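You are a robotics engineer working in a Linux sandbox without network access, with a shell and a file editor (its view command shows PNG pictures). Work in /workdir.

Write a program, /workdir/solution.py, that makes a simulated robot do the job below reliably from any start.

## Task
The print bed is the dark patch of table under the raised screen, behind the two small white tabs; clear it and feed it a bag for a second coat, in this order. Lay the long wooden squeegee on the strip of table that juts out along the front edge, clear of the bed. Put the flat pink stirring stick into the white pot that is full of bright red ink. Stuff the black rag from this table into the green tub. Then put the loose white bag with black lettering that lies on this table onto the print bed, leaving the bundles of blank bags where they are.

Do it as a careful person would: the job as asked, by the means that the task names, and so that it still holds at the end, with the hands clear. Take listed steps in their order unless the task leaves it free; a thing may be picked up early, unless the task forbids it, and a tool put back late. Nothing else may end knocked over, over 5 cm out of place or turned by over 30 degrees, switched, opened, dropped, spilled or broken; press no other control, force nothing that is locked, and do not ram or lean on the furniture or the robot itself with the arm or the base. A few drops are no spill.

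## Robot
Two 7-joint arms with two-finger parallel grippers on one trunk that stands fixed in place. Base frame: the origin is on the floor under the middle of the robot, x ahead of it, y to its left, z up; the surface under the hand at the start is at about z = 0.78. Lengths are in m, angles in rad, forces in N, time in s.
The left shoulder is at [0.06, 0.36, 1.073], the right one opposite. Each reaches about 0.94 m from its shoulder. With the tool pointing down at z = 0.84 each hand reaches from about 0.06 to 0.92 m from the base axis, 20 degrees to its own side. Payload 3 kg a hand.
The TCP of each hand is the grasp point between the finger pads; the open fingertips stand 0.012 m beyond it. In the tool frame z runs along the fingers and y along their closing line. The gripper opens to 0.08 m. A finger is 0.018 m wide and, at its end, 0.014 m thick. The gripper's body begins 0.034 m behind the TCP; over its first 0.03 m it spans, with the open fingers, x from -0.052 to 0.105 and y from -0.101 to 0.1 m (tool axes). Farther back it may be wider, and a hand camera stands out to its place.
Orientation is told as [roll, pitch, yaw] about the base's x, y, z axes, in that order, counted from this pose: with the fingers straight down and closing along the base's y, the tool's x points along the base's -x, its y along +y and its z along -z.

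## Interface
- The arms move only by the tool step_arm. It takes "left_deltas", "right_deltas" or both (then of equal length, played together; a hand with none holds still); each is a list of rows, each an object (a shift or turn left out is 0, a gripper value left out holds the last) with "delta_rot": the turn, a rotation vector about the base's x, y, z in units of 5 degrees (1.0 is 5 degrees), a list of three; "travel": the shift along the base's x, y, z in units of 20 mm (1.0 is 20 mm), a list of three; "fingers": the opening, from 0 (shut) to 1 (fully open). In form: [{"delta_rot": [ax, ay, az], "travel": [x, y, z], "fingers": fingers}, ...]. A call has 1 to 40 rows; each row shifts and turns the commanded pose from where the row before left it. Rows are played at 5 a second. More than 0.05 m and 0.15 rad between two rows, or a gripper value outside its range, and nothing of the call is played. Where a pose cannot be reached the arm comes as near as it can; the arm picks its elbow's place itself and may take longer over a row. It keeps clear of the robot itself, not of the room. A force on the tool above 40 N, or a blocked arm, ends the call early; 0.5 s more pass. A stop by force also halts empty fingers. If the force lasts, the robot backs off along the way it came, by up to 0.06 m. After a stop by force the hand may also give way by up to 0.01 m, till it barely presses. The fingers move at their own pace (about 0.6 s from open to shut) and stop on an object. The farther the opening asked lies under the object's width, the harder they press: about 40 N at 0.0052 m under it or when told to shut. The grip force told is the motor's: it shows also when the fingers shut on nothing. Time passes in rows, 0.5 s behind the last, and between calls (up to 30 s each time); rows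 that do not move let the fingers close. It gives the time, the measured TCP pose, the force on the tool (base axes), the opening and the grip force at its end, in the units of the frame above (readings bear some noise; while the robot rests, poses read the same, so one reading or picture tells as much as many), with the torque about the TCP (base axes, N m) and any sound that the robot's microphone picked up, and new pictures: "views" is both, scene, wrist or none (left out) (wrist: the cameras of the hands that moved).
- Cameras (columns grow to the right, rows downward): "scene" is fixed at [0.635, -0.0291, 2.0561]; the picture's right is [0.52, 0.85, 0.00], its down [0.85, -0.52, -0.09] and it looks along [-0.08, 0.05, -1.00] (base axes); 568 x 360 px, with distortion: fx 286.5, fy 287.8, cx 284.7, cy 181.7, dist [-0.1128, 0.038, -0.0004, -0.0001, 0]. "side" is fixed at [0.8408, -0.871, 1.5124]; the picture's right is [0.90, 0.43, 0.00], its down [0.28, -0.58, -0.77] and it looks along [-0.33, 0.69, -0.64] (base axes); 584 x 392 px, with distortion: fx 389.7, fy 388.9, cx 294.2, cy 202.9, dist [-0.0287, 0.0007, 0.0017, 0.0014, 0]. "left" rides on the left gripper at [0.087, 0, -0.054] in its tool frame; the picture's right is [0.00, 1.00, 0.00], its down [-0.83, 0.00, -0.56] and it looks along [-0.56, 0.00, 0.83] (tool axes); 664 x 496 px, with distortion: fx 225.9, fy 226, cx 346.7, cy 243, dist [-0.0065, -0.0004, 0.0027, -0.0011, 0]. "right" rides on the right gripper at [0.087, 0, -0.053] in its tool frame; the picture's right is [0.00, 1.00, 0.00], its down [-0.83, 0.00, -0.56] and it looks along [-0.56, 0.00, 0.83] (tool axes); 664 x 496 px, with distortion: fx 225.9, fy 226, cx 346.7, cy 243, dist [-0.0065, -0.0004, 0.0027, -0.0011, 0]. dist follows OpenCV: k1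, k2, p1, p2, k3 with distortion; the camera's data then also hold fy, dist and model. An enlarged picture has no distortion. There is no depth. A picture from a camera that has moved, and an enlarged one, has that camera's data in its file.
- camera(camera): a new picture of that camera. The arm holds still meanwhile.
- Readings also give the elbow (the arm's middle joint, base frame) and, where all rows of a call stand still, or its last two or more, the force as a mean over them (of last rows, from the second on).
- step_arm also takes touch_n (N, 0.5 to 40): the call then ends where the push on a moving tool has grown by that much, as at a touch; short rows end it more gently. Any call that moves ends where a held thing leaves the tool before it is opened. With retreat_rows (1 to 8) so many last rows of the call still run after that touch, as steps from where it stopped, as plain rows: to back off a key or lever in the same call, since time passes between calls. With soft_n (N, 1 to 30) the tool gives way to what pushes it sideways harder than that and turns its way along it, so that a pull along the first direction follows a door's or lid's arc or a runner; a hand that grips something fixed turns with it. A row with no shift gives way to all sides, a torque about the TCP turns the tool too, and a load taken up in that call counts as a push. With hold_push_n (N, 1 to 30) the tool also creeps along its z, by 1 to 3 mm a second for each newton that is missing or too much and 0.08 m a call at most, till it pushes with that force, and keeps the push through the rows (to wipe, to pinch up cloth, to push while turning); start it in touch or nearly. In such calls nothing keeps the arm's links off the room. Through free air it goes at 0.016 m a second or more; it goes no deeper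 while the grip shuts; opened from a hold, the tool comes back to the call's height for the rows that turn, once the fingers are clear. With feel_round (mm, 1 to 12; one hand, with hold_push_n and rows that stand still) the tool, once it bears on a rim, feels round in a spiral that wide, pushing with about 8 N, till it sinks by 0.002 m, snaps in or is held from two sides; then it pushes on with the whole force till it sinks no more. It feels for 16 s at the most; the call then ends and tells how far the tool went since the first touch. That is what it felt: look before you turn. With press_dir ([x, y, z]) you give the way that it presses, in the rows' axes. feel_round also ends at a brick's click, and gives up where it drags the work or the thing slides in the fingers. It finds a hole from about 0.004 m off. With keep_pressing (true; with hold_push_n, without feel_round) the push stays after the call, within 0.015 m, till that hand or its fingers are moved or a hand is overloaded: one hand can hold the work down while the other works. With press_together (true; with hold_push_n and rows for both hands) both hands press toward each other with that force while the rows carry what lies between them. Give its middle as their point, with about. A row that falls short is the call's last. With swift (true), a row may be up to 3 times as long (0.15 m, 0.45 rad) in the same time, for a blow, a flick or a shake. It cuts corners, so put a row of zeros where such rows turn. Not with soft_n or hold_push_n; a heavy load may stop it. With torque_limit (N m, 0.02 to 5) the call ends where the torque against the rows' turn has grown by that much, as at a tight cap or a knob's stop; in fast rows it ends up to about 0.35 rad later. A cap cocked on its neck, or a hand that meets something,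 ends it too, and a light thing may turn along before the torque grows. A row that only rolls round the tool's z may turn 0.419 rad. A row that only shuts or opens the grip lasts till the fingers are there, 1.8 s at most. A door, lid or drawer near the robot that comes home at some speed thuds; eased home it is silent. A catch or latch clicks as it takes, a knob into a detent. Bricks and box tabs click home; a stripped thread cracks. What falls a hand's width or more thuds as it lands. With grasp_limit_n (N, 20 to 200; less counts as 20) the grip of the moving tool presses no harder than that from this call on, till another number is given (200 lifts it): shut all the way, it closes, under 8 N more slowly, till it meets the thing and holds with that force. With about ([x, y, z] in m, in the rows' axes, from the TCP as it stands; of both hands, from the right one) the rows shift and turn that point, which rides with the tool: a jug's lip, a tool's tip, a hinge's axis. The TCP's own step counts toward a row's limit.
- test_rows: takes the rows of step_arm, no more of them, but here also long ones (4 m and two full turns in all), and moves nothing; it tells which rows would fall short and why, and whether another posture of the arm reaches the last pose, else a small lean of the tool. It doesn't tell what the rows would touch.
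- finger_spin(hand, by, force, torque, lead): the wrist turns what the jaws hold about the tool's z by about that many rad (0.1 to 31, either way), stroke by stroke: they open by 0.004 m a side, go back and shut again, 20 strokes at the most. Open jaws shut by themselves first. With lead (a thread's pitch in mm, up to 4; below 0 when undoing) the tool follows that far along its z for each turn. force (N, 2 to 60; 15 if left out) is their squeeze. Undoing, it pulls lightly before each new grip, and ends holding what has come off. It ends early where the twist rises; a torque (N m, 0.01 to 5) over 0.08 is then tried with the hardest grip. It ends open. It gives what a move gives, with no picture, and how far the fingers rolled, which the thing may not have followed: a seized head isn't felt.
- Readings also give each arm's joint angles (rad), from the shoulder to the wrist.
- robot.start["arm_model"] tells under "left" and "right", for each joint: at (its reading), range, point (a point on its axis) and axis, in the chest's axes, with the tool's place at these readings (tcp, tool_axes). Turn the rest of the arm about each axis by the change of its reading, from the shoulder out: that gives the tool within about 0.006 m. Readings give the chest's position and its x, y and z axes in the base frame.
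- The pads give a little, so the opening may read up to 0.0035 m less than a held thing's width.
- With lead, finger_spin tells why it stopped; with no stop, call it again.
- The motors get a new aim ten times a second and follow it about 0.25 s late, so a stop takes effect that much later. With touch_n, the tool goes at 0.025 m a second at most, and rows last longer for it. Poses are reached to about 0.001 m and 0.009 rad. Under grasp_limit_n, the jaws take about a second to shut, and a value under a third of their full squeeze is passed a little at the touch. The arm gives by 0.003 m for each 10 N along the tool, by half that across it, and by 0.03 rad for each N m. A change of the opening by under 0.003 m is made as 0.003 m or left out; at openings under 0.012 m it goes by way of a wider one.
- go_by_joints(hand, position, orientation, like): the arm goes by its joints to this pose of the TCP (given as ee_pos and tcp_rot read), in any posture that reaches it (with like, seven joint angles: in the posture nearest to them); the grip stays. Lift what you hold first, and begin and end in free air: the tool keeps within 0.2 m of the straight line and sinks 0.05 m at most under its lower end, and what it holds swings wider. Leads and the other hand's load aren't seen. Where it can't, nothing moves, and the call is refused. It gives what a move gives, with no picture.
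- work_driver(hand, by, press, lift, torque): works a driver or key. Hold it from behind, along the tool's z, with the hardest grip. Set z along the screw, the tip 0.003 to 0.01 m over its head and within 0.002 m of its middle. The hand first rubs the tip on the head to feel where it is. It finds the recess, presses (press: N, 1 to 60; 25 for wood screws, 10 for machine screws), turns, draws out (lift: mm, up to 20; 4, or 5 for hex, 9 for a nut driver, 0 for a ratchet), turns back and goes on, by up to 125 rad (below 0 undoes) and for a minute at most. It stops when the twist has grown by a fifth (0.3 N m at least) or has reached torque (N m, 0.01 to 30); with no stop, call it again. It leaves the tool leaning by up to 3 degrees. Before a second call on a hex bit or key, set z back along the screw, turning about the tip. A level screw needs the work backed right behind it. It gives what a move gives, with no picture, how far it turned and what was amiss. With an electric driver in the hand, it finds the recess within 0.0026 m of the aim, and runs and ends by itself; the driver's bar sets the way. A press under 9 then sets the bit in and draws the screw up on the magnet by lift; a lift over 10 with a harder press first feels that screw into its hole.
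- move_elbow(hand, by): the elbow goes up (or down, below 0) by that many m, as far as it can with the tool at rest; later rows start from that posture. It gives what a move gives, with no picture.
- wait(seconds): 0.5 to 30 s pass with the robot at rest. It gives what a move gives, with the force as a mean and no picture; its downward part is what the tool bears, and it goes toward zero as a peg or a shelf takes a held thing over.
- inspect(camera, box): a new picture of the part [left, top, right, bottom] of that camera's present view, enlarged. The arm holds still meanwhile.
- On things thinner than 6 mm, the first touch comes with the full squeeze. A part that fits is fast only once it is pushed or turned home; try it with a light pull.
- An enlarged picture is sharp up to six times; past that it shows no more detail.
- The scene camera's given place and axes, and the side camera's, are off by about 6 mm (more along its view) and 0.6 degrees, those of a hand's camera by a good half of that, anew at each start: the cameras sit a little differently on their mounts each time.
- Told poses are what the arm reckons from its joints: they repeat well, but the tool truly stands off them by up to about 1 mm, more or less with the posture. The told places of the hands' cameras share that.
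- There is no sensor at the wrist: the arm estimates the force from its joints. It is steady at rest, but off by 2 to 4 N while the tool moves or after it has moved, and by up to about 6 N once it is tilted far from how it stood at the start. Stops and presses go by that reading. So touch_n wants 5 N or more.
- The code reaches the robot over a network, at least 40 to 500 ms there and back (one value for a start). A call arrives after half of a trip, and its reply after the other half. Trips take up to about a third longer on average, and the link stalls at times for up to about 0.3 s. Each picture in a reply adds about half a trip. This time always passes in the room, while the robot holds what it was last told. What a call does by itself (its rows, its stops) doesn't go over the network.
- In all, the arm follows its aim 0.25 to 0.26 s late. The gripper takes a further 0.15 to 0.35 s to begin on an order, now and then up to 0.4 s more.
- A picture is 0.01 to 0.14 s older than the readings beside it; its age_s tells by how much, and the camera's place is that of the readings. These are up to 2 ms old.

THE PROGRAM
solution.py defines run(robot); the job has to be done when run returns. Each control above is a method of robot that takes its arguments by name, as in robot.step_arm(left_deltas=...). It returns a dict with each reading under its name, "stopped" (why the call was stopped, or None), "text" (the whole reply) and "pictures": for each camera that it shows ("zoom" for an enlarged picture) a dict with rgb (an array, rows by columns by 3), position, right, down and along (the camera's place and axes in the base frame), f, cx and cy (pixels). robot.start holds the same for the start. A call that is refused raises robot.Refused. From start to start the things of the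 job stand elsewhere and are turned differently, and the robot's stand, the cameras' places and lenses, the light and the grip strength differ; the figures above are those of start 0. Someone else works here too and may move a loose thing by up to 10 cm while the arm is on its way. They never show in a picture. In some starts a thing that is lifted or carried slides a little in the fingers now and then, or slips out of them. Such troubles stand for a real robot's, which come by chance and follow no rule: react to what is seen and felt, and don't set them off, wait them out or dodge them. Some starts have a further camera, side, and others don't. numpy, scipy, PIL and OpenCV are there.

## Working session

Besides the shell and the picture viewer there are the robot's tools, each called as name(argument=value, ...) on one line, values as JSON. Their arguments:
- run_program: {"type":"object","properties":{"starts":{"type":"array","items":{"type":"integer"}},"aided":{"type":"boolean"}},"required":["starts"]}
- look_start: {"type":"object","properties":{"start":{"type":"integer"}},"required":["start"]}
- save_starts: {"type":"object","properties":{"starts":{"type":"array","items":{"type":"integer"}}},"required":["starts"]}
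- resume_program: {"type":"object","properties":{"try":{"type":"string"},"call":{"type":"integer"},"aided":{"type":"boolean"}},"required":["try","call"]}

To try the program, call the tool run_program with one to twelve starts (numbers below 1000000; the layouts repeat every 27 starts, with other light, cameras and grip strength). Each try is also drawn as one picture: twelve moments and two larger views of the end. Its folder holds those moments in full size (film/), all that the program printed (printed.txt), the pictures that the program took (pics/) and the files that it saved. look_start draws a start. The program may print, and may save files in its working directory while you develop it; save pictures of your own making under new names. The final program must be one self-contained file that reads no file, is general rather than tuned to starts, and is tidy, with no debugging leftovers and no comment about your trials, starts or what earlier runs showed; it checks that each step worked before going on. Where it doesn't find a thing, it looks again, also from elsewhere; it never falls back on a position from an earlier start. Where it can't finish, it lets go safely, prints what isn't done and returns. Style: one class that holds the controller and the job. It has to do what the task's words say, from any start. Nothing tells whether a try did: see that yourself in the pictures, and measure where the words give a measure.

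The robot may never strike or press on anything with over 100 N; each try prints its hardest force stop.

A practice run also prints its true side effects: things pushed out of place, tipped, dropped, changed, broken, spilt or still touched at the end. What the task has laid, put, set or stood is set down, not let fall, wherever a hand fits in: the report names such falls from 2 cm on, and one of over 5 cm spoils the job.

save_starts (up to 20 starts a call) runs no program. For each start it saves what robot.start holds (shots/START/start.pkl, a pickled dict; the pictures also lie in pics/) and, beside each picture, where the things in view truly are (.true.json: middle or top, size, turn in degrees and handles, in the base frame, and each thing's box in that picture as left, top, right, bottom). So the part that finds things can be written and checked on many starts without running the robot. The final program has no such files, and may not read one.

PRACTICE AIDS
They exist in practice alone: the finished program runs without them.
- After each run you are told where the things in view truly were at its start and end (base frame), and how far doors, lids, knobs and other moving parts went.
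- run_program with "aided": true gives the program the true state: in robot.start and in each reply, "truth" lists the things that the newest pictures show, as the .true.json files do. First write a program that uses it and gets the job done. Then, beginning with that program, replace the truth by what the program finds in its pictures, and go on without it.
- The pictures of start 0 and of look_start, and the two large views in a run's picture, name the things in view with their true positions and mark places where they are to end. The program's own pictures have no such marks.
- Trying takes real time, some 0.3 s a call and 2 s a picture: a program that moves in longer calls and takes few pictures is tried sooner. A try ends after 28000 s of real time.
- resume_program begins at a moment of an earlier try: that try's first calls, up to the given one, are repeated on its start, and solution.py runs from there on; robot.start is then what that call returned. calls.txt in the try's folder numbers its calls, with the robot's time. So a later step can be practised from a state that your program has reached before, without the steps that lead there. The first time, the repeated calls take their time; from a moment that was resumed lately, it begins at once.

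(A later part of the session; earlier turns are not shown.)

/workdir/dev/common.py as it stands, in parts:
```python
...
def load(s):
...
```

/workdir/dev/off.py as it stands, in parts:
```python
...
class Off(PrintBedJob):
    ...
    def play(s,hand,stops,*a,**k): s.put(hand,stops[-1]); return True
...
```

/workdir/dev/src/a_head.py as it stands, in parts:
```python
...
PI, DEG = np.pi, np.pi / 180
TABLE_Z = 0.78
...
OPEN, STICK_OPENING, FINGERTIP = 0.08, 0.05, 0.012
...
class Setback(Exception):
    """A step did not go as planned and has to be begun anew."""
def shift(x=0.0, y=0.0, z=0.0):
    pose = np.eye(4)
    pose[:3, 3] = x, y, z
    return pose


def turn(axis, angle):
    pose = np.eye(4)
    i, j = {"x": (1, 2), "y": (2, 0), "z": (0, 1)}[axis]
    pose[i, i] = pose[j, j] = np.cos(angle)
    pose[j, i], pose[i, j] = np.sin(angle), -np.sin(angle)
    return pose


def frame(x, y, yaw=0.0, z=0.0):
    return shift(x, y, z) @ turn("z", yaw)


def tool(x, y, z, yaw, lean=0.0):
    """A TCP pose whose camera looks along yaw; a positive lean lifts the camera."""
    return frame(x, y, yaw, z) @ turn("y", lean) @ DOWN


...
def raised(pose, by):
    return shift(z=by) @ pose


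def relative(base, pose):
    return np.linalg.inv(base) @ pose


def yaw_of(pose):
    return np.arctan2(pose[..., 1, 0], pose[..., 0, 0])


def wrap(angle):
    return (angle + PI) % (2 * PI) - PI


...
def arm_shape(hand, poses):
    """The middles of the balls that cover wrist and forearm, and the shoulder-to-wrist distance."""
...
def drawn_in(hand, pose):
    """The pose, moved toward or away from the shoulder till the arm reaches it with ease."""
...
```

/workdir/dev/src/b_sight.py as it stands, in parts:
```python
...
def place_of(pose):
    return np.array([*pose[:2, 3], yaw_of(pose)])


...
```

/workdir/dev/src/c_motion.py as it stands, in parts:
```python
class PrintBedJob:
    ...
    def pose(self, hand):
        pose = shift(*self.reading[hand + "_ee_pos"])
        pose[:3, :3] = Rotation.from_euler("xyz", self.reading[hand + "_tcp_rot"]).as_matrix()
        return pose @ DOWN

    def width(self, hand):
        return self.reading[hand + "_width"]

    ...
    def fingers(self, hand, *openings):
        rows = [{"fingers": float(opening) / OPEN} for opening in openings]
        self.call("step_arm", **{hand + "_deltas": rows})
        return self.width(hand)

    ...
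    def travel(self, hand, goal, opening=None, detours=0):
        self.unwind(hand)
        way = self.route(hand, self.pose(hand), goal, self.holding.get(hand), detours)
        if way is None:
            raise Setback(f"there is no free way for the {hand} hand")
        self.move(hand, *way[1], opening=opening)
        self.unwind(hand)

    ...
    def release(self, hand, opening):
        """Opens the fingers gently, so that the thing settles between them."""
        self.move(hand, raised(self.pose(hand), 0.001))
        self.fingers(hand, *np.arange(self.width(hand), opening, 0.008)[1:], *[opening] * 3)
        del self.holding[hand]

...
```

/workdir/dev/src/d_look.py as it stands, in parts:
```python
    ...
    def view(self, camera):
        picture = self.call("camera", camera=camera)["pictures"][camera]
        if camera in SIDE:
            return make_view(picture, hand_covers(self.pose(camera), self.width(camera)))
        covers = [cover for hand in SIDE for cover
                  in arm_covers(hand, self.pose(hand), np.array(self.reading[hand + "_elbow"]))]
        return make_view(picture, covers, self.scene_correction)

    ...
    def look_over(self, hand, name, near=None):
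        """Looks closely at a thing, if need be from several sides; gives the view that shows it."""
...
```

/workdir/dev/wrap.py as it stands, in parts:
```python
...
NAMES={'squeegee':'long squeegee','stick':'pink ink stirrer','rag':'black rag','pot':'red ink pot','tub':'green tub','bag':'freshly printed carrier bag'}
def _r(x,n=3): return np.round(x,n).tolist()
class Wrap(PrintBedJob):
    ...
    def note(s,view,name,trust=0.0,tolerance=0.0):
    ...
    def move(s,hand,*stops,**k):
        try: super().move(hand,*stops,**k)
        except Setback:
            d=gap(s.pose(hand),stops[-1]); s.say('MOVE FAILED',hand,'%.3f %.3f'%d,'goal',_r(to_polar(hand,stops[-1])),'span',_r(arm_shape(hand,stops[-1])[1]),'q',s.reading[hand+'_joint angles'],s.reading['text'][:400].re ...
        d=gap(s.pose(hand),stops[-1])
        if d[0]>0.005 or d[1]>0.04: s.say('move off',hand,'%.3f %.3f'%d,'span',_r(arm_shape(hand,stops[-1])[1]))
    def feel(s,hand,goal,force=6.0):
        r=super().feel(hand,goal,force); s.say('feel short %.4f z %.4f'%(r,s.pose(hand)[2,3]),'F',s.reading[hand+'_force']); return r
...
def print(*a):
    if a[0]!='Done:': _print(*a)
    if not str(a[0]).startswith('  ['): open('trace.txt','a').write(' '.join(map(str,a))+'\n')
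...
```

```bash
cd /workdir; cat dev/wrap.py; cat dev/mk.py; cat dev/build.sh; cat dev/ed.py; cat dev/p3.py; cat dev/off.py
```

```text
import json, time, sys, traceback
NAMES={'squeegee':'long squeegee','stick':'pink ink stirrer','rag':'black rag','pot':'red ink pot','tub':'green tub','bag':'freshly printed carrier bag'}
def _r(x,n=3): return np.round(x,n).tolist()
class Wrap(PrintBedJob):
    def __init__(s,robot):
        super().__init__(robot); s.log=[]; s.T={}; s.now={}; s.upd(); s.tt=time.time(); s.n=0; s.cpu=0; s.mark=time.process_time(); s.worst=0
    def upd(s):
        for x in s.reading.get('truth',[]) or []: s.T[x['name']]=x
    def say(s,*a):
        line='  [%d %.0fs %ds] '%(s.n,s.reading['t'],time.time()-s.tt)+' '.join(map(str,a))
        open('trace.txt','a').write(line+'\n')
        if any(k in line for k in ('STOP','FAILED','NOT SEEN','SOUND','BIG','thought','REFUSED')): print(line[:260])
    def call(s,control,**a):
        dt=time.process_time()-s.mark; s.cpu+=dt
        if dt>4: s.say('thought %.1fs before'%dt,control)
        try: r=super().call(control,**a)
        except Setback as e: s.say('REFUSED',e); raise
        finally: s.n+=1; s.mark=time.process_time()
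        if control=='go_by_joints': s.say('joints',a['hand'],r[a['hand']+'_joint angles'])
        s.upd()
        if r.get('stopped') and 'as much as was asked' not in r['stopped']: s.say('STOP',r['stopped'][:160])
        if control=='test_rows' and 'fall short' in r['text']: s.say('TEST',r['text'][:150])
        if control=='step_arm':
            for key in ('sound','thud','click','heard'):
                i=r['text'].find(key)
                if i>=0: s.say('SOUND',r['text'][max(0,i-20):i+100].replace('\n',' | ')); break
        if control=='camera':
            s.now={x['name']:x for x in r.get('truth',[]) or []}
            who=[f.name for f in traceback.extract_stack() if f.filename==traceback.extract_stack()[-1].filename][3:-1]
            s.log.append(dict(cam=a['camera'],what='/'.join(who),n=s.n,truth=r.get('truth',[]),all=dict(s.T),upright=bool(s.upright),holding={k:v.tolist() for k,v in s.holding.items()},reading={k:v for k,v in s.reading.items() if k.startswith(('left_','right_'))},prior={k:v.tolist() for k,v in s.at.items()},table=None if s.table is None else s.table.tolist()))
            json.dump(s.log,open('log.json','w'),default=lambda o:o.tolist())
            s.mark=time.process_time()
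        return r
    def true(s,name):
        x=s.T.get(NAMES[name])
        if x is None: return None
        if name=='bag':
            C=np.array(x['own_corners']); m=(C[1]+C[2])/2; u=(C[0]+C[3])/2-m; c=C.mean(0)
            return frame(c[0],c[1],np.arctan2(u[1],u[0]),TABLE_Z)
        return frame(*x['centre'][:2],x['yaw']*DEG if name in('squeegee','stick') else 0,TABLE_Z)
    def note(s,view,name,trust=0.0,tolerance=0.0):
        old=s.at.get(name); ok=super().note(view,name,trust,tolerance); new=s.at.get(name)
        if tolerance and new is old: return ok
        txt=''
        if ok:
            if old is not None: txt+=' moved %.3f %.0f'%(gap(old,new)[0],gap(old,new)[1]/DEG)+(' BIG' if gap(old,new)[0]>0.03 else '')
            t=s.true(name)
            if t is not None:
                a=wrap(yaw_of(new)-yaw_of(t))/DEG
                txt+=' err %s'%_r((new-t)[:2,3])+(' %.1f'%a if name in('squeegee','stick','bag') else '')
            if name=='bag': txt+=' at %s'%_r(s.bag_place()[0]*(1,1,1/DEG))
            if name=='squeegee': txt+=' up' if s.upright else ' lying'
        s.say('note#%d'%len(s.log),s.log[-1]['cam'],name,'' if ok else 'NOT SEEN',txt)
        return ok
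    def move(s,hand,*stops,**k):
        try: super().move(hand,*stops,**k)
        except Setback:
            d=gap(s.pose(hand),stops[-1]); s.say('MOVE FAILED',hand,'%.3f %.3f'%d,'goal',_r(to_polar(hand,stops[-1])),'span',_r(arm_shape(hand,stops[-1])[1]),'q',s.reading[hand+'_joint angles'],s.reading['text'][:400].replace('\n',' | ')); raise
        d=gap(s.pose(hand),stops[-1])
        if d[0]>0.005 or d[1]>0.04: s.say('move off',hand,'%.3f %.3f'%d,'span',_r(arm_shape(hand,stops[-1])[1]))
    def feel(s,hand,goal,force=6.0):
        r=super().feel(hand,goal,force); s.say('feel short %.4f z %.4f'%(r,s.pose(hand)[2,3]),'F',s.reading[hand+'_force']); return r
    def approach(s,name,plan,opening,hover):
        def p():
            t=time.process_time(); c=plan()
            if c:
                e=c[2] if name!='bag' else c[2][1][-1]
                txt=''
                if name=='bag': txt='spot %s open %.2f len %.2f lean %.0f'%(_r(relative(s.at['bag'],c[1])[:2,3]),c[2][0],gap(c[1],e)[0],np.arccos(-c[1][2,2])/DEG)
                s.say('plan',name,c[0],_r(to_polar(c[0],c[1])[[0,3]],2),'->',_r(to_polar(c[0],e)[[0,3]],2),txt,'%.1fs'%(time.process_time()-t))
            return c
        return super().approach(name,p,opening,hover)
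    def take(s,hand,name,*a):
        try: return super().take(hand,name,*a)
        finally: s.say('take',name,s.width(hand),_r(s.pose(hand)[2,3],4))
    def stick_in_hand(s,view,hand,in_hand):
        r=super().stick_in_hand(view,hand,in_hand); x=s.T.get(NAMES['stick'])
        s.say('stick in hand changed %.3f %.2f'%gap(r,in_hand),'' if x is None else 'err %s (was %s) tilt %s vs %.0f'%(_r((s.pose(hand)@r@shift(z=.0035))[:3,3]-x['centre']),_r((s.pose(hand)@in_hand@shift(z=.0035))[:3,3]-x['centre']),x['tilt'],np.arccos(abs((s.pose(hand)@r)[2,2]))/DEG))
        return r
    def stick_is_in_pot(s,view):
        r=super().stick_is_in_pot(view); s.say('stick in pot?',r); return r
    def rag_is_in_tub(s,hand):
        r=super().rag_is_in_tub(hand); x=s.T.get(NAMES['rag']); s.say('rag in tub?',r,x and (x['centre'],x['top_z'])); return r
    def take_stock(s):
        r=super().take_stock(); b=s.T.get('print bed')
        s.say('table',_r(place_of(s.table)*(1,1,1/DEG)),b and (b['top'][:2],b['yaw']+90),'corr',_r(place_of(s.scene_correction)))
        return r
_print=print
def print(*a):
    if a[0]!='Done:': _print(*a)
    if not str(a[0]).startswith('  ['): open('trace.txt','a').write(' '.join(map(str,a))+'\n')
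def run(robot):
    j=Wrap(robot)
    try: j.work()
    finally: print('real %.0fs, cpu %.0fs, calls %d, pictures %d, t %.0f'%(time.time()-j.tt,j.cpu,j.n,len(j.log),j.reading['t']))
"""mk.py run logindex body.py : builds solution.py = program + wrapper + state of that log entry + body(j)"""
import sys,json,os
run,i,body=sys.argv[1],int(sys.argv[2]),sys.argv[3]
l=json.load(open(f'/workdir/runs/{run}/log.json'))[i-1]
open('/tmp/state.py','w').write(f'''
def run(robot):
    j=Wrap(robot); j.table=np.array({l['table']}); j.at={{k:np.array(v) for k,v in {l['prior']}.items()}}
    j.upright={l['upright']}; j.holding={{k:np.array(v) for k,v in {l['holding']}.items()}}; j.dipped={'stick' not in l['prior']}
    try: body(j)
    finally: print('real %.0fs, calls %d'%(time.time()-j.tt,j.n))
''')
os.system(f'/workdir/dev/build.sh dev/wrap.py /tmp/state.py {body}')
print('log entry',i,'is call',l['n'],l['what'])
#!/bin/sh
# build.sh [extra files]: concatenates the sources (and dev extras) into solution.py
cd /workdir && cat dev/src/a_head.py dev/src/b_sight.py dev/src/c_motion.py dev/src/d_look.py dev/src/e_job.py "$@" > solution.py && python -c "import ast;ast.parse(open('solution.py').read())"
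A,B,C,D,E=['/workdir/dev/src/%s.py'%x for x in ('a_head','b_sight','c_motion','d_look','e_job')]
def sub(f,a,b,n=1):
    s=open(f).read(); assert s.count(a)>=1,(f,a)
    if n: assert s.count(a)==n,(f,a,s.count(a))
    open(f,'w').write(s.replace(a,b))
from off import *
seed=int(sys.argv[2]); rng=np.random.default_rng(seed)
def outline_pts(j,name):
    if name=='squeegee': P=j.squeegee_points(j.upright)
    elif name=='stick': P=j.stick_points()
    elif name=='rag': P=grid(spread(.075,5),spread(.06,5),0)
    else: P=np.c_[circle(POT[0] if name=='pot' else TUB[0]),np.zeros(24)]
    return P*(1,1,0)
def perturb(j,name):
    for _ in range(200):
        a=rng.uniform(0,2*PI); d=rng.uniform(.05,.1); p=shift(d*np.cos(a),d*np.sin(a))@j.at[name]@turn('z',rng.uniform(-.3,.3))
        P=carried(p,outline_pts(j,name))
        if clearance(P,j.blocks([name])[2:]).min()>0.005 and within_any(TOP,j.on_table(P)).all(): j.at[name]=p; return
for n in eval(sys.argv[1]):
    j=layout(n); out=[]; t=time.time()
    who=rng.choice(['squeegee','stick','rag','pot','tub']) if seed else None
    if who: perturb(j,who)
    for k in range(3):
        c=j.plan_squeegee()
        if c is None: out.append('SQ NONE'); j.at.pop('squeegee'); break
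        h,g,r=c; left=raised(r,-.03)@relative(g,j.at['squeegee']); tipped=left[2,2]<.9
        if tipped:
            side = left[:2, 2] / np.linalg.norm(left[:2, 2]); j.at["squeegee"] = frame(*(left[:2, 3] + 0.025 * side), np.arctan2(-side[0], side[1]),TABLE_Z); j.upright=False
        else: j.at['squeegee']=frame(*place_of(left),TABLE_Z)
        out.append('sq %s r%.2f>%.2f %s'%(h[0],to_polar(h,g)[0],to_polar(h,r)[0],np.round(j.on_table(j.at['squeegee'][None,:3,3])[0,:2],2))); j.park()
        if j.squeegee_is_laid(): break
    c=j.plan_stick()
    if c is None: out.append('STICK NONE')
    else:
        h,g,r=c; ih=relative(j.at['stick'],g); out.append('st %s r%.2f>%.2f x%.3f lean%.0f room%.3f'%(h[0],to_polar(h,g)[0],to_polar(h,r)[0],ih[0,3],np.arccos(-g[2,2])/DEG,j.room(h,g[None],skip=['stick'],opening=STICK_OPENING)[0]))
        j.dipped=True; j.at['pot']=frame(*j.at['pot'][:2,3],np.arctan2(*(r[:2,3]-j.at['pot'][:2,3])[::-1]),TABLE_Z)
    j.at.pop('stick'); j.park()
    c=j.plan_rag()
    if c is None: out.append('RAG NONE')
    else:
        h,g,r=c; out.append('rag %s r%.2f>%.2f off%.3f lean%.0f z%.3f'%(h[0],to_polar(h,g)[0],to_polar(h,r)[0],np.linalg.norm((g-j.at['rag'])[:2,3]),np.arccos(-g[2,2])/DEG,r[2,3]-.12))
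    print(n,who,'%.0fs'%(time.time()-t),' | '.join(out),flush=True)
import sys,time,json,os; sys.path.insert(0,'/workdir/dev')
from common import *
for f in ('a_head','b_sight','c_motion','d_look','e_job'): exec(compile(open(f'/workdir/dev/src/{f}.py').read(),f,'exec')) if f in('a_head','b_sight') else None
exec(compile(''.join(open(f'/workdir/dev/src/{f}.py').read() for f in ('c_motion','d_look','e_job')),'cls','exec'))
NAMES={'squeegee':'long squeegee','stick':'pink ink stirrer','rag':'black rag','pot':'red ink pot','tub':'green tub','bag':'freshly printed carrier bag'}
def true_frame(x,name,tab):
    if name=='bag':
        C=np.array(x['own_corners']); m=(C[1]+C[2])/2; u=(C[0]+C[3])/2-m; c=C.mean(0)
        return frame(c[0],c[1],np.arctan2(u[1],u[0]),TABLE_Z)
    if name=='rag': return frame(*x['centre'][:2],yaw_of(tab),TABLE_Z)
    return frame(*x['centre'][:2],x['yaw']*DEG if name in('squeegee','stick') else 0,TABLE_Z)
class Fake:
    class Refused(Exception): pass
    def __init__(s,start): s.start=start
    def test_rows(s,**a): return {'text':'ok'}
class Off(PrintBedJob):
    """teleporting robot for planner tests"""
    def put(s,hand,pose):
        s.reading[hand+'_ee_pos']=pose[:3,3]; s.reading[hand+'_tcp_rot']=Rotation.from_matrix((pose@DOWN)[:3,:3]).as_euler('xyz')
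    def unwind(s,hand): pass
    def play(s,hand,stops,*a,**k): s.put(hand,stops[-1]); return True
def layout(n):
    d,T=load(n); o,R=tframe(T); j=Off(Fake(d)); j.table=frame(*o,np.arctan2(R[1,0],R[0,0]),TABLE_Z)
    for k,v in NAMES.items(): j.at[k]=true_frame(T[v],k,j.table)
    j.upright=T[NAMES['squeegee']]['tilt']<45
    for h in SIDE: j.put(h,j.rest_pose(h))
    return j
def logged(l):
    j=Off(Fake(l['reading'])); j.table=np.array(l['table']) if l['table'] else None
    j.at={k:np.array(v) for k,v in l['prior'].items() if k in NAMES}
    j.upright=l.get('upright',True); j.holding={k:np.array(v) for k,v in l.get('holding',{}).items()}
    j.robot.camera=lambda camera:{'pictures':{camera:pic(l['file'])}}
    return j,j.view(l['cam'])
def truth(l,name):
    T=dict(l['all']); T.update({x['name']:x for x in l['truth']}); x=T[NAMES[name]]
    return true_frame(x,name,np.array(l['table'])),x
```

```bash
cd /workdir; ls runs | tail -20; cat runs/022_start40/trace.txt | head -60; ls runs/022_start40 runs/022_start40/film runs/022_start40/pics | head -80; cat dev/s1.py; cat dev/common.py
```

```text
017_start10
017_start11
017_start21
017_start25
017_start3
017_start7
018_start21
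019_start7
020_start7
021_start10
021_start11
021_start21
021_start26
022_start31
022_start32
022_start33
022_start35
022_start36
022_start40
023_start40
  [6 14s 14s] joints right [-0.803, -0.745, -0.031, 2.306, -0.021, 1.578, -1.279]
  [8 20s 19s] joints right [0.232, 0.23, 0.026, 1.189, 0.054, 1.96, 0.278]
  [9 20s 21s] note#4 right pot   err [-0.001, -0.004]
  [9 20s 21s] note#4 right tub   err [-0.0, -0.002]
  [9 20s 24s] note#4 right squeegee   err [0.008, 0.003] -1.6 up
  [9 20s 24s] note#4 right stick   err [-0.002, -0.004] -177.2
  [9 20s 24s] note#4 right rag   err [-0.007, -0.001]
  [9 20s 26s] note#4 right bag   err [-0.003, -0.009] -0.4 at [-0.034, 0.555, 49.58]
  [9 20s 26s] table [0.794, -0.148, 0.103] ([0.792, -0.143], 0.0) corr [-0.002, 0.009, 0.001]
Done: finding the things
  [9 20s 28s] thought 6.4s before step_arm
  [11 33s 38s] joints right [-0.806, -0.742, -0.033, 2.311, -0.017, 1.571, -1.283]
  [12 35s 40s] joints left [-0.775, -0.744, -0.049, 2.306, -0.033, 1.578, -1.267]
  [13 35s 41s] TEST left hand would fall short: row 27, 28, 29, 30 (row 27: the arm would meet the other arm; short by 0.006 m and 0.017 rad; no clear posture reaches the
  [14 35s 43s] TEST left hand would fall short: row 26, 27, 28, 29 (row 26: the arm would meet the other arm; short by 0.012 m and 0.035 rad; no clear posture reaches the
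  [15 35s 44s] TEST left hand would fall short: row 27, 28, 29 (row 27: the arm would meet the other arm; short by 0.047 m and 0.122 rad; no clear posture reaches the las
  [16 35s 45s] TEST left hand would fall short: row 29, 30, 31 (row 29: the arm would meet the other arm; short by 0.038 m and 0.105 rad; no clear posture reaches the las
  [17 35s 47s] TEST left hand would fall short: row 30, 31 (row 30: the arm would meet the other arm; short by 0.027 m and 0.0 rad; no clear posture reaches the last pose
  [18 35s 47s] plan squeegee left [0.84, -1.74] -> [0.69, -2.89]  1.9s
  [21 43s 55s] note#5 left squeegee   moved 0.011 2 err [-0.003, 0.002] 0.0 up
  [23 46s 59s] note#6 left squeegee   moved 0.003 1 err [-0.002, -0.001] 0.6 up
  [25 53s 65s] feel short 0.0011 z 0.8471 F [-0.5, -1.2, -1.7]
  [26 55s 67s] take squeegee 0.024 0.8473
  [27 56s 69s] STOP stopped in row 3 (left hand): the held thing left the tool; the commanded pose is now the measured one
  [27 56s 69s] MOVE FAILED left 0.001 0.003 goal [0.832, -0.409, -0.191, -1.692, 0.106, -0.407] span 0.684 q [0.415, 1.011, 0.047, 1.086, -0.447, 0.764, -2.171] t: 56.0 | left_ee_pos: [0.8232, 0.0299, 0.8813] | left_tcp_rot: [-0.002, 0.419, -2.887] | left_force: [-0.3, -1.0, -2.3] | left_torque: [0.11, -0.23, 0.06] | left_width: 0.0 | left_gripper_force: 29.6 | left_joint angles: [0.415, 1.011, 0.047, 1.086, -0.447, 0.764, -2.171] | left_elbow: [0.3429, 0.2312, 1.171] | right_ee_pos: [0.2699, -0.6009, 1.238] | right_tcp_rot: [-0.002, -0.005, 0.452] | right_force: [2.3, -0.9, -
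laying the squeegee on the front strip: what the left hand held has slipped out of it
  [31 71s 80s] joints right [0.218, 0.239, 0.065, 1.178, 0.052, 1.969, 0.291]
  [32 71s 84s] note#7 right squeegee   err [-0.003, -0.001] -179.0 lying
  [32 71s 87s] thought 5.7s before test_rows
  [33 71s 93s] plan squeegee right [0.82, 2.2] -> [0.46, 1.6]  3.5s
  [36 83s 100s] note#8 right squeegee   moved 0.005 1 err [0.002, 0.001] 179.9 lying
  [38 88s 105s] joints right [0.403, 1.045, 0.044, 0.983, -0.009, 0.908, -2.969]
  [39 88s 107s] note#9 right squeegee   moved 0.006 0 err [-0.004, -0.002] 179.8 lying
  [41 90s 110s] note#10 right squeegee   moved 0.005 0 err [0.001, -0.001] 179.7 lying
  [44 99s 118s] feel short 0.0089 z 0.8019 F [1.1, -1.6, 1.2]
  [45 101s 122s] take squeegee 0.0613 0.8037
  [48 114s 143s] STOP stopped in row 22 (right hand): the held thing left the tool; the commanded pose is now the measured one
  [48 114s 143s] SOUND , 0.0, 1.0]] | heard: thud | stopped in row 22 (right hand): the held thing left the tool; the commanded pose is now the mea
  [48 114s 143s] MOVE FAILED right 0.095 0.004 goal [0.455, -0.822, -0.242, 1.604, -0.209, -0.052] span 0.335 q [-0.312, -0.093, -0.527, 2.653, -0.379, 0.4, -2.073] t: 114.0 | left_ee_pos: [0.2702, 0.6004, 1.2399] | left_tcp_rot: [-0.003, -0.002, -0.449] | left_force: [-0.8, -0.4, -1.3] | left_torque: [0.01, -0.25, 0.18] | left_width: 0.0799 | left_gripper_force: 0.1 | left_joint angles: [-0.515, -0.763, -0.218, 2.299, -0.148, 1.595, -1.126] | left_elbow: [-0.088, 0.297, 1.357] | right_ee_pos: [0.3695, -0.6929, 0.9259] | right_tcp_rot: [-0.056, 0.21, 1.564] | right_force: [0.8, -1
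laying the squeegee on the front strip: what the right hand held has slipped out of it
  [50 118s 148s] joints right [-0.798, -0.38, 0.016, 2.569, -0.148, 0.771, -2.255]
  [53 129s 161s] joints right [0.225, 0.23, 0.051, 1.189, 0.058, 1.955, 0.29]
  [54 129s 164s] note#11 right squeegee   err [0.002, -0.006] -179.4 lying
Done: laying the squeegee on the front strip
  [55 129s 168s] plan stick right [0.78, 2.66] -> [0.37, 1.97]  0.3s
  [58 138s 178s] note#12 right stick   moved 0.005 2 err [0.001, 0.0] -179.4
  [60 141s 182s] note#13 right stick   moved 0.001 0 err [0.001, -0.001] -179.2
  [63 148s 189s] feel short 0.0073 z 0.7952 F [1.4, -0.9, -1.3]
  [65 151s 193s] take stick 0.0265 0.7954
  [70 158s 210s] note#14 right pot   moved 0.003 0 err [0.0, -0.001]
  [70 158s 210s] stick in hand changed 0.002 0.02 err [0.0, -0.001, 0.001] (was [0.0, -0.0, -0.001]) tilt 68 vs 67
  [74 172s 247s] feel short 0.0108 z 0.9200 F [1.5, -1.0, 0.7]
  [75 172s 249s] note#15 right pot   moved 0.001 0 err [0.002, -0.001]
  [80 180s 261s] note#16 right pot   moved 0.001 0 err [0.001, 0.0]
  [80 180s 261s] stick in pot? True
Done: putting the stick into the red ink
  [81 182s 264s] joints right [0.714, 0.084, 0.07, 2.058, 0.161, 1.662, -2.918]
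  [82 182s 264s] plan rag right [0.69, 0.67] -> [0.43, 0.08]  0.3s
  [85 189s 272s] joints right [0.29, 0.625, -0.127, 1.461, -0.134, 1.11, -1.248]
  [86 189s 273s] note#17 right rag   moved 0.004 0 err [-0.003, 0.0]
runs/022_start40:
calls.txt
film
film.png
log.json
pics
printed.txt
solution.py
trace.txt

runs/022_start40/film:
00_0s.png
01_17s.png
02_43s.png
03_71s.png
04_88s.png
05_108s.png
06_132s.png
07_158s.png
08_189s.png
09_241s.png
10_286s.png
11_313s.png

runs/022_start40/pics:
000_left.json
000_left.png
000_right.json
000_right.png
000_scene.json
000_scene.png
000_side.json
000_side.png
004_scene.json
004_scene.png
005_left.json
005_left.png
006_right.json
006_right.png
011_right.json
011_right.png
026_left.json
026_left.png
028_left.json
028_left.png
041_right.json
041_right.png
047_right.json
047_right.png
051_right.json
051_right.png
053_right.json
053_right.png
071_right.json
071_right.png
076_right.json
076_right.png
079_right.json
079_right.png
091_right.json
091_right.png
097_right.json
097_right.png
101_right.json
101_right.png
109_right.json
109_right.png
112_right.json
112_right.png
124_right.json
124_right.png
133_right.json
133_right.png
139_left.json
139_left.png
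141_left.json
141_left.png
153_right.json
153_right.png
155_right.json
"""s1.py what cols width run:i,i,.. ... -> logged pictures with the true (green) and found (red) outline"""
from off import *
what,cols,W=sys.argv[1],int(sys.argv[2]),int(sys.argv[3]); ims=[]
for arg in sys.argv[4:]:
    run,idx=arg.split(':'); L=shots(run)
    for i in eval('['+idx+']'):
        l=L[i-1]; j,v=logged(l); p=pic(l['file'])
        K=np.array([[p['f'],0,p['cx']],[0,p.get('fy',p['f']),p['cy']],[0,0,1]]); im=cv2.undistort(p['rgb'],K,np.array(p['dist'],float))
        lay=j.draped if what=='bag' else np.asarray
        def draw(pose,look,c):
            for u in project(v,lay(carried(pose,look['points']))): cv2.circle(im,(int(u[0]),int(u[1])),2,c,-1)
        try: draw(truth(l,what)[0],SHAPES[what][0],(0,255,0))
        except KeyError: pass
        f=j.find(v,what); txt='none'
        if f:
            draw(f[1],f[0],(255,0,0)); m,s=likeness(v,f[0],f[1][None],lay); txt='q%.2f s%.2f'%(quality(m,s)[0],s[0])
        cv2.putText(im,'%s #%d %s %s'%(run[4:],i,l['what'].split('/')[-3],txt),(5,22),0,0.7,(255,255,0),2)
        ims.append(cv2.resize(im,(W,W*3//4),interpolation=cv2.INTER_AREA))
while len(ims)%cols: ims.append(ims[0]*0)
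save('/workdir/out/m.png',np.vstack([np.hstack(ims[i:i+cols]) for i in range(0,len(ims),cols)]))
import pickle, json, numpy as np, cv2
def load(s):
    d=pickle.load(open(f'/workdir/shots/{s}/start.pkl','rb'))
    t=json.load(open(f'/workdir/shots/{s}/pics/000_scene.true.json'))['things']
    T={x['name']:x for x in t}
    for c in ['left','right','side']:
        try:
            for x in json.load(open(f'/workdir/shots/{s}/pics/000_{c}.true.json'))['things']:
                T.setdefault(x['name'],x)
        except FileNotFoundError: pass
    return d,T
def proj(p,P):
    P=np.asarray(P,float)-np.asarray(p['position'])
    x=P@np.asarray(p['right']);y=P@np.asarray(p['down']);z=P@np.asarray(p['along'])
    z=np.where(z>1e-3,z,np.nan)
    x=x/z;y=y/z
    k=p.get('dist')
    if k is not None:
        r2=x*x+y*y
        r=1+k[0]*r2+k[1]*r2*r2+k[4]*r2**3
        x,y=x*r+2*k[2]*x*y+k[3]*(r2+2*x*x), y*r+k[2]*(r2+2*y*y)+2*k[3]*x*y
    return np.stack([p['cx']+p['f']*x,p['cy']+p.get('fy',p['f'])*y],-1)
def ortho(p,z=0.78,x0=0.0,x1=1.3,y0=-1.3,y1=1.1,res=0.002):
    # image: up = +x, left = +y
    xs=np.arange(x1,x0,-res);ys=np.arange(y1,y0,-res)
    X,Y=np.meshgrid(xs,ys,indexing='ij')
    uv=proj(p,np.stack([X,Y,np.full_like(X,z)],-1)).astype(np.float32)
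    uv=np.nan_to_num(uv,nan=-1)
    return cv2.remap(np.ascontiguousarray(p['rgb']),uv[...,0],uv[...,1],cv2.INTER_CUBIC)
def save(n,im): cv2.imwrite(n,np.ascontiguousarray(im[...,::-1]))
def tframe(T):
    b=T['print bed']; a=np.radians(b['yaw']+90)
    R=np.array([[np.cos(a),-np.sin(a)],[np.sin(a),np.cos(a)]])
    return np.array(b['top'][:2]),R
def ortho_t(p,o,R,z=0.78,x0=-0.7,x1=0.5,y0=-1.25,y1=1.1,res=0.0015,interp=cv2.INTER_CUBIC):
    xs=np.arange(x1,x0,-res);ys=np.arange(y1,y0,-res)
    X,Y=np.meshgrid(xs,ys,indexing='ij')
    P=np.stack([X,Y],-1)@R.T+o
    uv=proj(p,np.concatenate([P,np.full(X.shape+(1,),z)],-1)).astype(np.float32)
    uv=np.nan_to_num(uv,nan=-1)
    h,w=p['rgb'].shape[:2]
    ok=(uv[...,0]>=0)&(uv[...,0]<w-1)&(uv[...,1]>=0)&(uv[...,1]<h-1)
    return cv2.remap(np.ascontiguousarray(p['rgb']),uv[...,0],uv[...,1],interp),ok
def ray(p,u,v):
    pts=np.array([[[u,v]]],float)
    K=np.array([[p['f'],0,p['cx']],[0,p.get('fy',p['f']),p['cy']],[0,0,1]])
    x,y=cv2.undistortPoints(pts,K,np.asarray(p.get('dist',np.zeros(5)),float))[0,0]
    return np.asarray(p['along'])+x*np.asarray(p['right'])+y*np.asarray(p['down'])
def tri(obs):
    A=np.zeros((3,3));b=np.zeros(3)
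    for p,u,v in obs:
        r=ray(p,u,v);r/=np.linalg.norm(r);M=np.eye(3)-np.outer(r,r);A+=M;b+=M@p['position']
    return np.linalg.solve(A,b)
def pk(run,n): return pickle.load(open(f'/workdir/runs/{run}/p_{n}.pkl','rb'))[0]
def pic(path):
    p=json.load(open(path.replace('.png','.json')))
    p={k:(np.array(v) if isinstance(v,list) else v) for k,v in p.items()}
    p['rgb']=cv2.imread(path)[...,::-1].copy(); return p
import glob, os
def shots(run):
    """(log entry, picture) of a logged run"""
    L=json.load(open(f'/workdir/runs/{run}/log.json'))
    fs=sorted([f for f in glob.glob(f'/workdir/runs/{run}/pics/*.png') if '/000_' not in f],key=lambda f:int(os.path.basename(f).split('_')[0]))
    for l,f in zip(L,fs): l['file']=f
    return L[:len(fs)]
def logged_runs(): return sorted(os.path.basename(os.path.dirname(f)) for f in glob.glob('/workdir/runs/*/log.json'))
```

View /workdir/runs/022_start40/film/04_88s.png

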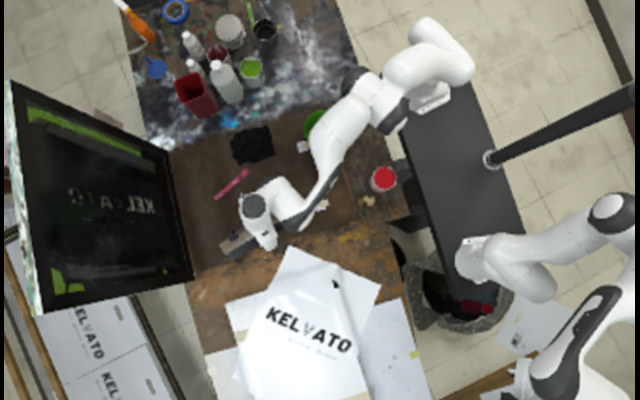

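View /workdir/runs/022_start40/pics/051_right.png

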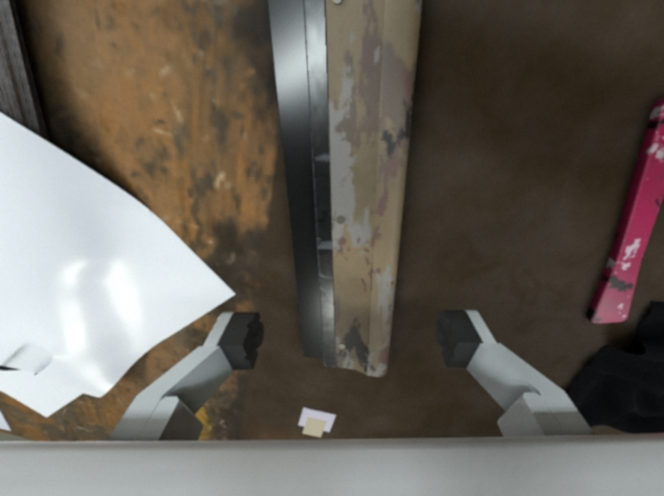

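```bash
cd /workdir; python - <<'E'
import json
L=json.load(open('runs/022_start40/log.json'))
for i in (8,9,10):
    print(L[i]['n'],[x for x in L[i]['truth'] if 'squee' in x['name']])
E
sed -n 38,52p runs/022_start40/calls.txt | cut -c1-200; cat dev/x4.py; cat runs/023_start40/printed.txt | cut -c1-220 | head -40
```

```text
39 [{'name': 'long squeegee', 'centre': [0.833, 0.002, 0.79], 'size': [0.295, 0.024, 0.082], 'yaw': 15.0, 'tilt': 84, 'foot_top_z': [0.774, 0.806]}]
41 [{'name': 'long squeegee', 'centre': [0.833, 0.002, 0.79], 'size': [0.295, 0.024, 0.082], 'yaw': 15.0, 'tilt': 84, 'foot_top_z': [0.774, 0.806]}]
54 [{'name': 'long squeegee', 'centre': [0.399, -0.714, 0.79], 'size': [0.295, 0.024, 0.082], 'yaw': -89.0, 'tilt': 84, 'foot_top_z': [0.774, 0.806]}]
38 88.2 s go_by_joints
39 88.5 s camera
40 90.4 s step_arm
41 90.8 s camera
42 92.7 s step_arm
43 96.8 s step_arm
44 98.6 s step_arm
45 100.9 s step_arm
46 102.3 s step_arm
47 108.5 s step_arm
48 114.0 s step_arm
49 116.2 s step_arm
50 118.0 s go_by_joints
51 120.7 s step_arm
52 125.3 s step_arm
def body(j):
    h='right'
    def show(tag):
        j.view(h); x=j.now.get(NAMES['squeegee'])
        rel=None if x is None else _r(np.linalg.inv(j.pose(h))@(*x['centre'],1),4)[:3]
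        print(tag,'t',j.reading['t'],'w',j.width(h),'F',j.reading[h+'_gripper_force'],'z',_r(j.pose(h)[2,3]),rel,x and x['tilt'])
    j.at.pop('squeegee'); j.holding[h]=np.zeros((1,3))
    show('held')
    j.move(h,raised(j.pose(h),0.035),step=0.012); show('lifted')
    a=j.pose(h); g=from_polar(h,np.array([[0.455,-0.822,-0.242,1.604,-0.209,-0.052]]))[0]
    mid=from_polar(h,(to_polar(h,np.array([a,g])).mean(0))[None])[0]
    stops=[drawn_in(h,raised(p,1.1-p[2,3])) for p in (a,mid,g)]+[g]
    P=sweep(h,[a,*stops],0.03,0.14)
    for i in range(8,len(P)+7,8):
        j.move(h,P[min(i,len(P)-1)]); show(i)
    j.call('wait',seconds=15); show('waited')
held t 100.9 w 0.0613 F 37.8 z 0.804 [0.0205, -0.0111, 0.019] 83
lifted t 102.9 w 0.061 F 37.8 z 0.835 [0.0208, -0.0117, 0.018] 82
8 t 106.0 w 0.061 F 37.8 z 1.071 [0.0208, -0.0121, 0.018] 82
16 t 108.8 w 0.061 F 37.8 z 1.101 [0.0217, -0.0111, 0.019] 82
24 t 111.8 w 0.061 F 38.4 z 1.1 [0.0214, -0.0115, 0.0192] 82
32 t 114.8 w 0.061 F 37.7 z 1.1 [0.0213, -0.012, 0.0185] 81
40 t 117.8 w 0.0597 F 31.9 z 1.1 [0.0205, -0.0108, 0.0226] 91
  [14 121s 36s] STOP stopped in row 7 (right hand): the held thing left the tool; the commanded pose is now the measured one
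  [14 121s 36s] SOUND .0001, 1.0]] | heard: thud | stopped in row 7 (right hand): the held thing left the tool; the commanded pose is now the meas
  [14 121s 36s] MOVE FAILED right 0.001 0.004 goal [0.455, -0.822, -0.152, 1.604, -0.209, -0.052] span 0.332 q [-0.295, -0.075, -0.546, 2.653, -0.367, 0.384, -2.082] t: 120.8 | left_ee_pos: [0.2708, 0.6002, 1.2399] | lef
real 37s, calls 14
Traceback (most recent call last):
  File "solution.py", line 1617, in run
    try: body(j)
         ~~~~^^^
  File "solution.py", line 1633, in body
    j.move(h,P[min(i,len(P)-1)]); show(i)
    ~~~~~~^^^^^^^^^^^^^^^^^^^^^^
  File "solution.py", line 1573, in move
    try: super().move(hand,*stops,**k)
         ~~~~~~~~~~~~^^^^^^^^^^^^^^^^^
  File "solution.py", line 611, in move
    ended = self.play(hand, stops, step, min(0.14, 5 * step), opening, **options)
  File "solution.py", line 603, in play
    self.lose(hand)
    ~~~~~~~~~^^^^^^
  File "solution.py", line 772, in lose
    raise Setback(f"what the {hand} hand held has slipped out of it")
<run_path>.Setback: what the right hand held has slipped out of it
```

```bash
cd /workdir; cat > dev/x5.py <<'E'
def body(j):
    h='right'
    def show(tag):
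        j.view(h); x=j.now.get(NAMES['squeegee'])
        rel=None if x is None else _r(np.linalg.inv(j.pose(h))@(*x['centre'],1),4)[:3]
        print(tag,'t',j.reading['t'],'w',j.width(h),'F',j.reading[h+'_gripper_force'],'z',_r(j.pose(h)[2,3],4),rel,x and x['tilt'])
    j.note(j.view(h),'squeegee')
    for roll,lean,along,force in ((-7,24,.025,10),(-3,24,.025,6),(-7,0,0,10),(-3,0,0,6)):
        print('variant',roll,lean,along,force)
        sq=j.at['squeegee']
        c=[sq@shift(a*along,0.008,0.021)@turn('x',roll*DEG)@tool(0,0,0,yaw,lean*DEG) for yaw in (0,PI) for a in (-1,1)]
        c=[g for g in c if abs(wrap(yaw_of(g)-yaw_of(j.pose(h))))<1]
        g=min(c,key=lambda g:arm_shape(h,g)[1])
        j.move(h,drawn_in(h,raised(g,.06))); j.move(h,raised(g,.025)); j.feel(h,raised(g,-.012),force); show('down')
        j.fingers(h,0); ih=relative(j.pose(h),sq); g=j.pose(h); show('held')
        try:
            near=shift(-.09,-.07,0)@g if lean else g
            top=raised(near,.075)
            j.move(h,raised(g,.035),top,step=.02); show('lifted')
            for axis,ang in (('x',20),('x',-20),('y',15),('y',-15)):
                s=top@ih; p=s@turn(axis,ang*DEG)@np.linalg.inv(ih)
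                j.play(h,[p],.03,.1); j.play(h,[top],.03,.1); show('%s%d'%(axis,ang))
                if j.width(h)<.05: raise Setback('fell')
            for k in range(3): j.play(h,[shift(-.06,-.05)@top@turn('z',0),top],.03,.14)
            show('shaken')
            j.move(h,raised(near,.02)); j.feel(h,raised(near,-.01)); j.at['squeegee']=frame(*place_of(j.pose(h)@ih),TABLE_Z)
        except Setback as e: print('FELL',e)
        j.holding[h]=None; j.release(h,OPEN); j.move(h,drawn_in(h,raised(j.pose(h),.1))); j.look_over(h,'squeegee')
E
python dev/mk.py 022_start40 10 dev/x5.py
```

```text
log entry 10 is call 41 lay_squeegee/approach/approach/glance/view
```

resume_program(try="022_start40", call=41, aided=true)

```text
start 40: the program crashed; ended at 144 s after 35 calls; force stops 0; side effects: none; picture: runs/024_start40/film.png
truly, at the start (base frame, m): long squeegee middle [0.825, 0.03, 0.821], turned 14.0 degrees; table front strip top [0.375, -0.595, 0.78], turned -90.0 degrees; pink ink stirrer middle [0.88, -0.206, 0.783], turned -156.0 degrees; red ink pot middle [0.324, -0.045, 0.828], turned 96.0 degrees; black rag middle [0.759, -0.332, 0.789], its own corners [[0.691, -0.384, 0.78], [0.823, -0.389, 0.78], [0.83, -0.267, 0.78], [0.678, -0.268, 0.784]], 72% lying open; green tub middle [0.484, -0.281, 0.835], turned 131.0 degrees; freshly printed carrier bag middle [0.763, 0.413, 0.812], its own corners [[0.792, 0.755, 0.819], [0.441, 0.33, 0.78], [0.731, 0.08, 0.78], [1.083, 0.495, 0.782]], 100% lying open; print bed top [0.792, -0.143, 0.78], turned -90.0 degrees; lid middle [0.777, -0.566, 1.008], turned 4.0 degrees
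truly, at the end (base frame, m): long squeegee middle [0.742, -0.064, 0.79], turned 14.0 degrees; table front strip top [0.375, -0.595, 0.78], turned -90.0 degrees; pink ink stirrer middle [0.88, -0.206, 0.783], turned -156.0 degrees; red ink pot middle [0.324, -0.045, 0.828], turned 96.0 degrees; black rag middle [0.759, -0.332, 0.789], its own corners [[0.691, -0.384, 0.78], [0.823, -0.389, 0.78], [0.83, -0.267, 0.78], [0.678, -0.268, 0.784]], 72% lying open; green tub middle [0.484, -0.281, 0.835], turned 131.0 degrees; freshly printed carrier bag middle [0.763, 0.413, 0.812], its own corners [[0.792, 0.755, 0.819], [0.441, 0.33, 0.78], [0.731, 0.08, 0.78], [1.083, 0.495, 0.782]], 100% lying open; print bed top [0.792, -0.143, 0.78], turned -90.0 degrees
truly, parts that move: printing screen turns from 0 (shut) to 100 (open) degrees: 100 at the start, 100 to 100 on the way, 100 at the end
variant -7 24 0.025 10
down t 100.5 w 0.0799 F 0.0 z 0.8015 [0.0212, -0.0081, 0.0234] 84
held t 103.4 w 0.0616 F 37.5 z 0.8031 [0.0205, -0.0107, 0.0251] 85
lifted t 106.6 w 0.0613 F 37.6 z 0.8753 [0.0175, -0.0112, 0.0296] 86
x20 t 110.4 w 0.0613 F 36.6 z 0.8781 [0.0158, -0.0106, 0.0319] 86
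x-20 t 114.5 w 0.0613 F 37.0 z 0.8781 [0.0162, -0.0107, 0.0323] 87
y15 t 117.9 w 0.0613 F 36.7 z 0.878 [0.016, -0.0115, 0.0322] 86
y-15 t 121.7 w 0.0613 F 36.8 z 0.878 [0.0158, -0.0105, 0.0326] 87
shaken t 128.3 w 0.0613 F 36.7 z 0.8778 [0.0154, -0.0115, 0.0316] 87
variant -3 24 0.025 6
real 63s, calls 35
Traceback (most recent call last):
  File "solution.py", line 1617, in run
    try: body(j)
         ~~~~^^^
  File "solution.py", line 1631, in body
    g=min(c,key=lambda g:arm_shape(h,g)[1])
ValueError: min() iterable argument is empty
```

```bash
cd /workdir; cat > dev/x5.py <<'E'
def body(j):
    h='right'
    def show(tag):
        j.view(h); x=j.now.get(NAMES['squeegee'])
        rel=None if x is None else _r(np.linalg.inv(j.pose(h))@(*x['centre'],1),4)[:3]
        print(tag,'t',j.reading['t'],'w',j.width(h),'z',_r(j.pose(h)[2,3],4),rel,x and (x['tilt'],x['foot_top_z']))
    j.note(j.view(h),'squeegee'); y0=yaw_of(j.pose(h))
    for k,(roll,lean,along,force) in enumerate(((-3,24,.025,6),(-3,30,0,6),(-7,30,0,6),(-7,0,0,6),(-3,0,0,6))):
        print('variant',roll,lean,along,force)
        sq=j.at['squeegee']
        c=[sq@shift(a*along,0.008,0.021)@turn('x',roll*DEG)@tool(0,0,0,yaw,lean*DEG) for yaw in (0,PI) for a in (-1,1)]
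        c=[g for g in c if abs(wrap(yaw_of(g)-y0))<1]
        g=min(c,key=lambda g:arm_shape(h,g)[1])
        j.travel(h,drawn_in(h,raised(g,.08))); j.move(h,raised(g,.025)); j.feel(h,raised(g,-.012),force)
        j.fingers(h,0); ih=relative(j.pose(h),sq); g=j.pose(h); show('held')
        try:
            near=shift(-.11,-.08,0)@g if k==0 else g
            top=raised(near,.075)
            j.move(h,raised(g,.035),top,step=.02); show('lifted')
            for axis,ang in (('x',20),('x',-20),('y',15),('y',-15)):
                s=top@ih; p=s@turn(axis,ang*DEG)@np.linalg.inv(ih)
                j.play(h,[p],.03,.1); j.play(h,[top],.03,.1)
                if ang<0: show('%s%d'%(axis,ang))
                if j.width(h)<.05: raise Setback('fell')
            for k in range(3): j.play(h,[shift(-.06,-.05)@top,top],.03,.14)
            show('shaken')
            j.move(h,raised(near,.02)); j.feel(h,raised(near,-.01)); j.at['squeegee']=frame(*place_of(j.pose(h)@ih),TABLE_Z)
        except Setback as e: print('FELL',e)
        j.holding[h]=None; j.release(h,OPEN); j.move(h,drawn_in(h,raised(j.pose(h),.1))); j.look_over(h,'squeegee')
E
python dev/mk.py 022_start40 10 dev/x5.py
```

```text
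log entry 10 is call 41 lay_squeegee/approach/approach/glance/view
```

resume_program(try="022_start40", call=41, aided=true)

```text
start 40: the program ran to its end; ended at 305 s after 128 calls; force stops 0; side effects: none; picture: runs/025_start40/film.png
truly, at the start (base frame, m): long squeegee middle [0.825, 0.03, 0.821], turned 14.0 degrees; table front strip top [0.375, -0.595, 0.78], turned -90.0 degrees; pink ink stirrer middle [0.88, -0.206, 0.783], turned -156.0 degrees; red ink pot middle [0.324, -0.045, 0.828], turned 96.0 degrees; black rag middle [0.759, -0.332, 0.789], its own corners [[0.691, -0.384, 0.78], [0.823, -0.389, 0.78], [0.83, -0.267, 0.78], [0.678, -0.268, 0.784]], 72% lying open; green tub middle [0.484, -0.281, 0.835], turned 131.0 degrees; freshly printed carrier bag middle [0.763, 0.413, 0.812], its own corners [[0.792, 0.755, 0.819], [0.441, 0.33, 0.78], [0.731, 0.08, 0.78], [1.083, 0.495, 0.782]], 100% lying open; print bed top [0.792, -0.143, 0.78], turned -90.0 degrees; lid middle [0.777, -0.566, 1.008], turned 4.0 degrees
truly, at the end (base frame, m): long squeegee middle [0.724, -0.055, 0.79], turned 13.0 degrees; table front strip top [0.375, -0.595, 0.78], turned -90.0 degrees; pink ink stirrer middle [0.88, -0.206, 0.783], turned -156.0 degrees; red ink pot middle [0.324, -0.045, 0.828], turned 96.0 degrees; black rag middle [0.759, -0.332, 0.789], its own corners [[0.691, -0.384, 0.78], [0.823, -0.389, 0.78], [0.83, -0.267, 0.78], [0.678, -0.268, 0.784]], 72% lying open; green tub middle [0.484, -0.281, 0.835], turned 131.0 degrees; freshly printed carrier bag middle [0.763, 0.413, 0.812], its own corners [[0.792, 0.755, 0.819], [0.441, 0.33, 0.78], [0.731, 0.08, 0.78], [1.083, 0.495, 0.782]], 100%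 lying open; print bed top [0.792, -0.143, 0.78], turned -90.0 degrees
truly, parts that move: printing screen turns from 0 (shut) to 100 (open) degrees: 100 at the start, 100 to 100 on the way, 100 at the end
variant -3 24 0.025 6
held t 102.1 w 0.061 z 0.8046 [0.0208, -0.0112, 0.0259] (83, [0.773, 0.807])
lifted t 105.5 w 0.061 z 0.8759 [0.0212, -0.0106, 0.0249] (82, [0.843, 0.88])
x-20 t 112.8 w 0.0602 z 0.8791 [0.0193, -0.0105, 0.027] (86, [0.842, 0.883])
y-15 t 119.3 w 0.0602 z 0.8793 [0.014, -0.0107, 0.0344] (86, [0.797, 0.911])
shaken t 126.0 w 0.0602 z 0.8783 [0.0141, -0.0102, 0.0346] (87, [0.794, 0.912])
variant -3 30 0 6
held t 154.8 w 0.061 z 0.8048 [-0.0099, -0.0109, 0.0122] (82, [0.773, 0.808])
lifted t 157.0 w 0.061 z 0.8761 [-0.0093, -0.0113, 0.0117] (82, [0.844, 0.88])
x-20 t 164.3 w 0.061 z 0.8797 [-0.01, -0.0104, 0.012] (82, [0.847, 0.884])
y-15 t 170.9 w 0.061 z 0.8797 [-0.0098, -0.0107, 0.0121] (83, [0.848, 0.883])
shaken t 177.8 w 0.061 z 0.8796 [-0.0099, -0.0101, 0.0119] (82, [0.847, 0.884])
variant -7 30 0 6
held t 206.2 w 0.0618 z 0.8028 [-0.01, -0.0108, 0.0107] (84, [0.774, 0.806])
  [70 209s 128s] STOP stopped in row 4 (right hand): the held thing left the tool; the commanded pose is now the measured one
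  [70 209s 128s] MOVE FAILED right 0.002 0.002 goal [0.726, 0.398, -0.195, 2.165, 0.239, -0.483] span 0.548 q [0.187, 0.661, 0.185, 1.866, -0.367, 0.094, -2.691] t: 208.8 | left_ee_pos: [0.2705, 0.6007, 1.24] | left_tcp_rot: [-0.004, 0.0, -0.448] | left_force:
FELL the right hand did not get where it was to go
variant -7 0 0 6
held t 230.0 w 0.0618 z 0.8003 [-0.0025, -0.0107, 0.0117] (85, [0.774, 0.806])
lifted t 232.4 w 0.0618 z 0.8736 [-0.0021, -0.0111, 0.012] (85, [0.847, 0.879])
x-20 t 240.4 w 0.0618 z 0.8753 [-0.0033, -0.013, 0.0119] (84, [0.848, 0.881])
  [90 242s 172s] STOP stopped in row 3 (right hand): the held thing left the tool; the commanded pose is now the measured one
FELL fell
variant -3 0 0 6
held t 266.2 w 0.061 z 0.8023 [-0.0024, -0.0105, 0.0129] (83, [0.773, 0.808])
lifted t 268.6 w 0.061 z 0.8738 [-0.0022, -0.0115, 0.0124] (82, [0.845, 0.88])
x-20 t 275.9 w 0.061 z 0.8771 [-0.0019, -0.0114, 0.0118] (83, [0.849, 0.883])
y-15 t 282.3 w 0.061 z 0.8763 [-0.0029, -0.0112, 0.0119] (82, [0.847, 0.882])
shaken t 289.2 w 0.061 z 0.8777 [-0.0021, -0.011, 0.0123] (83, [0.848, 0.883])
real 260s, calls 128
```

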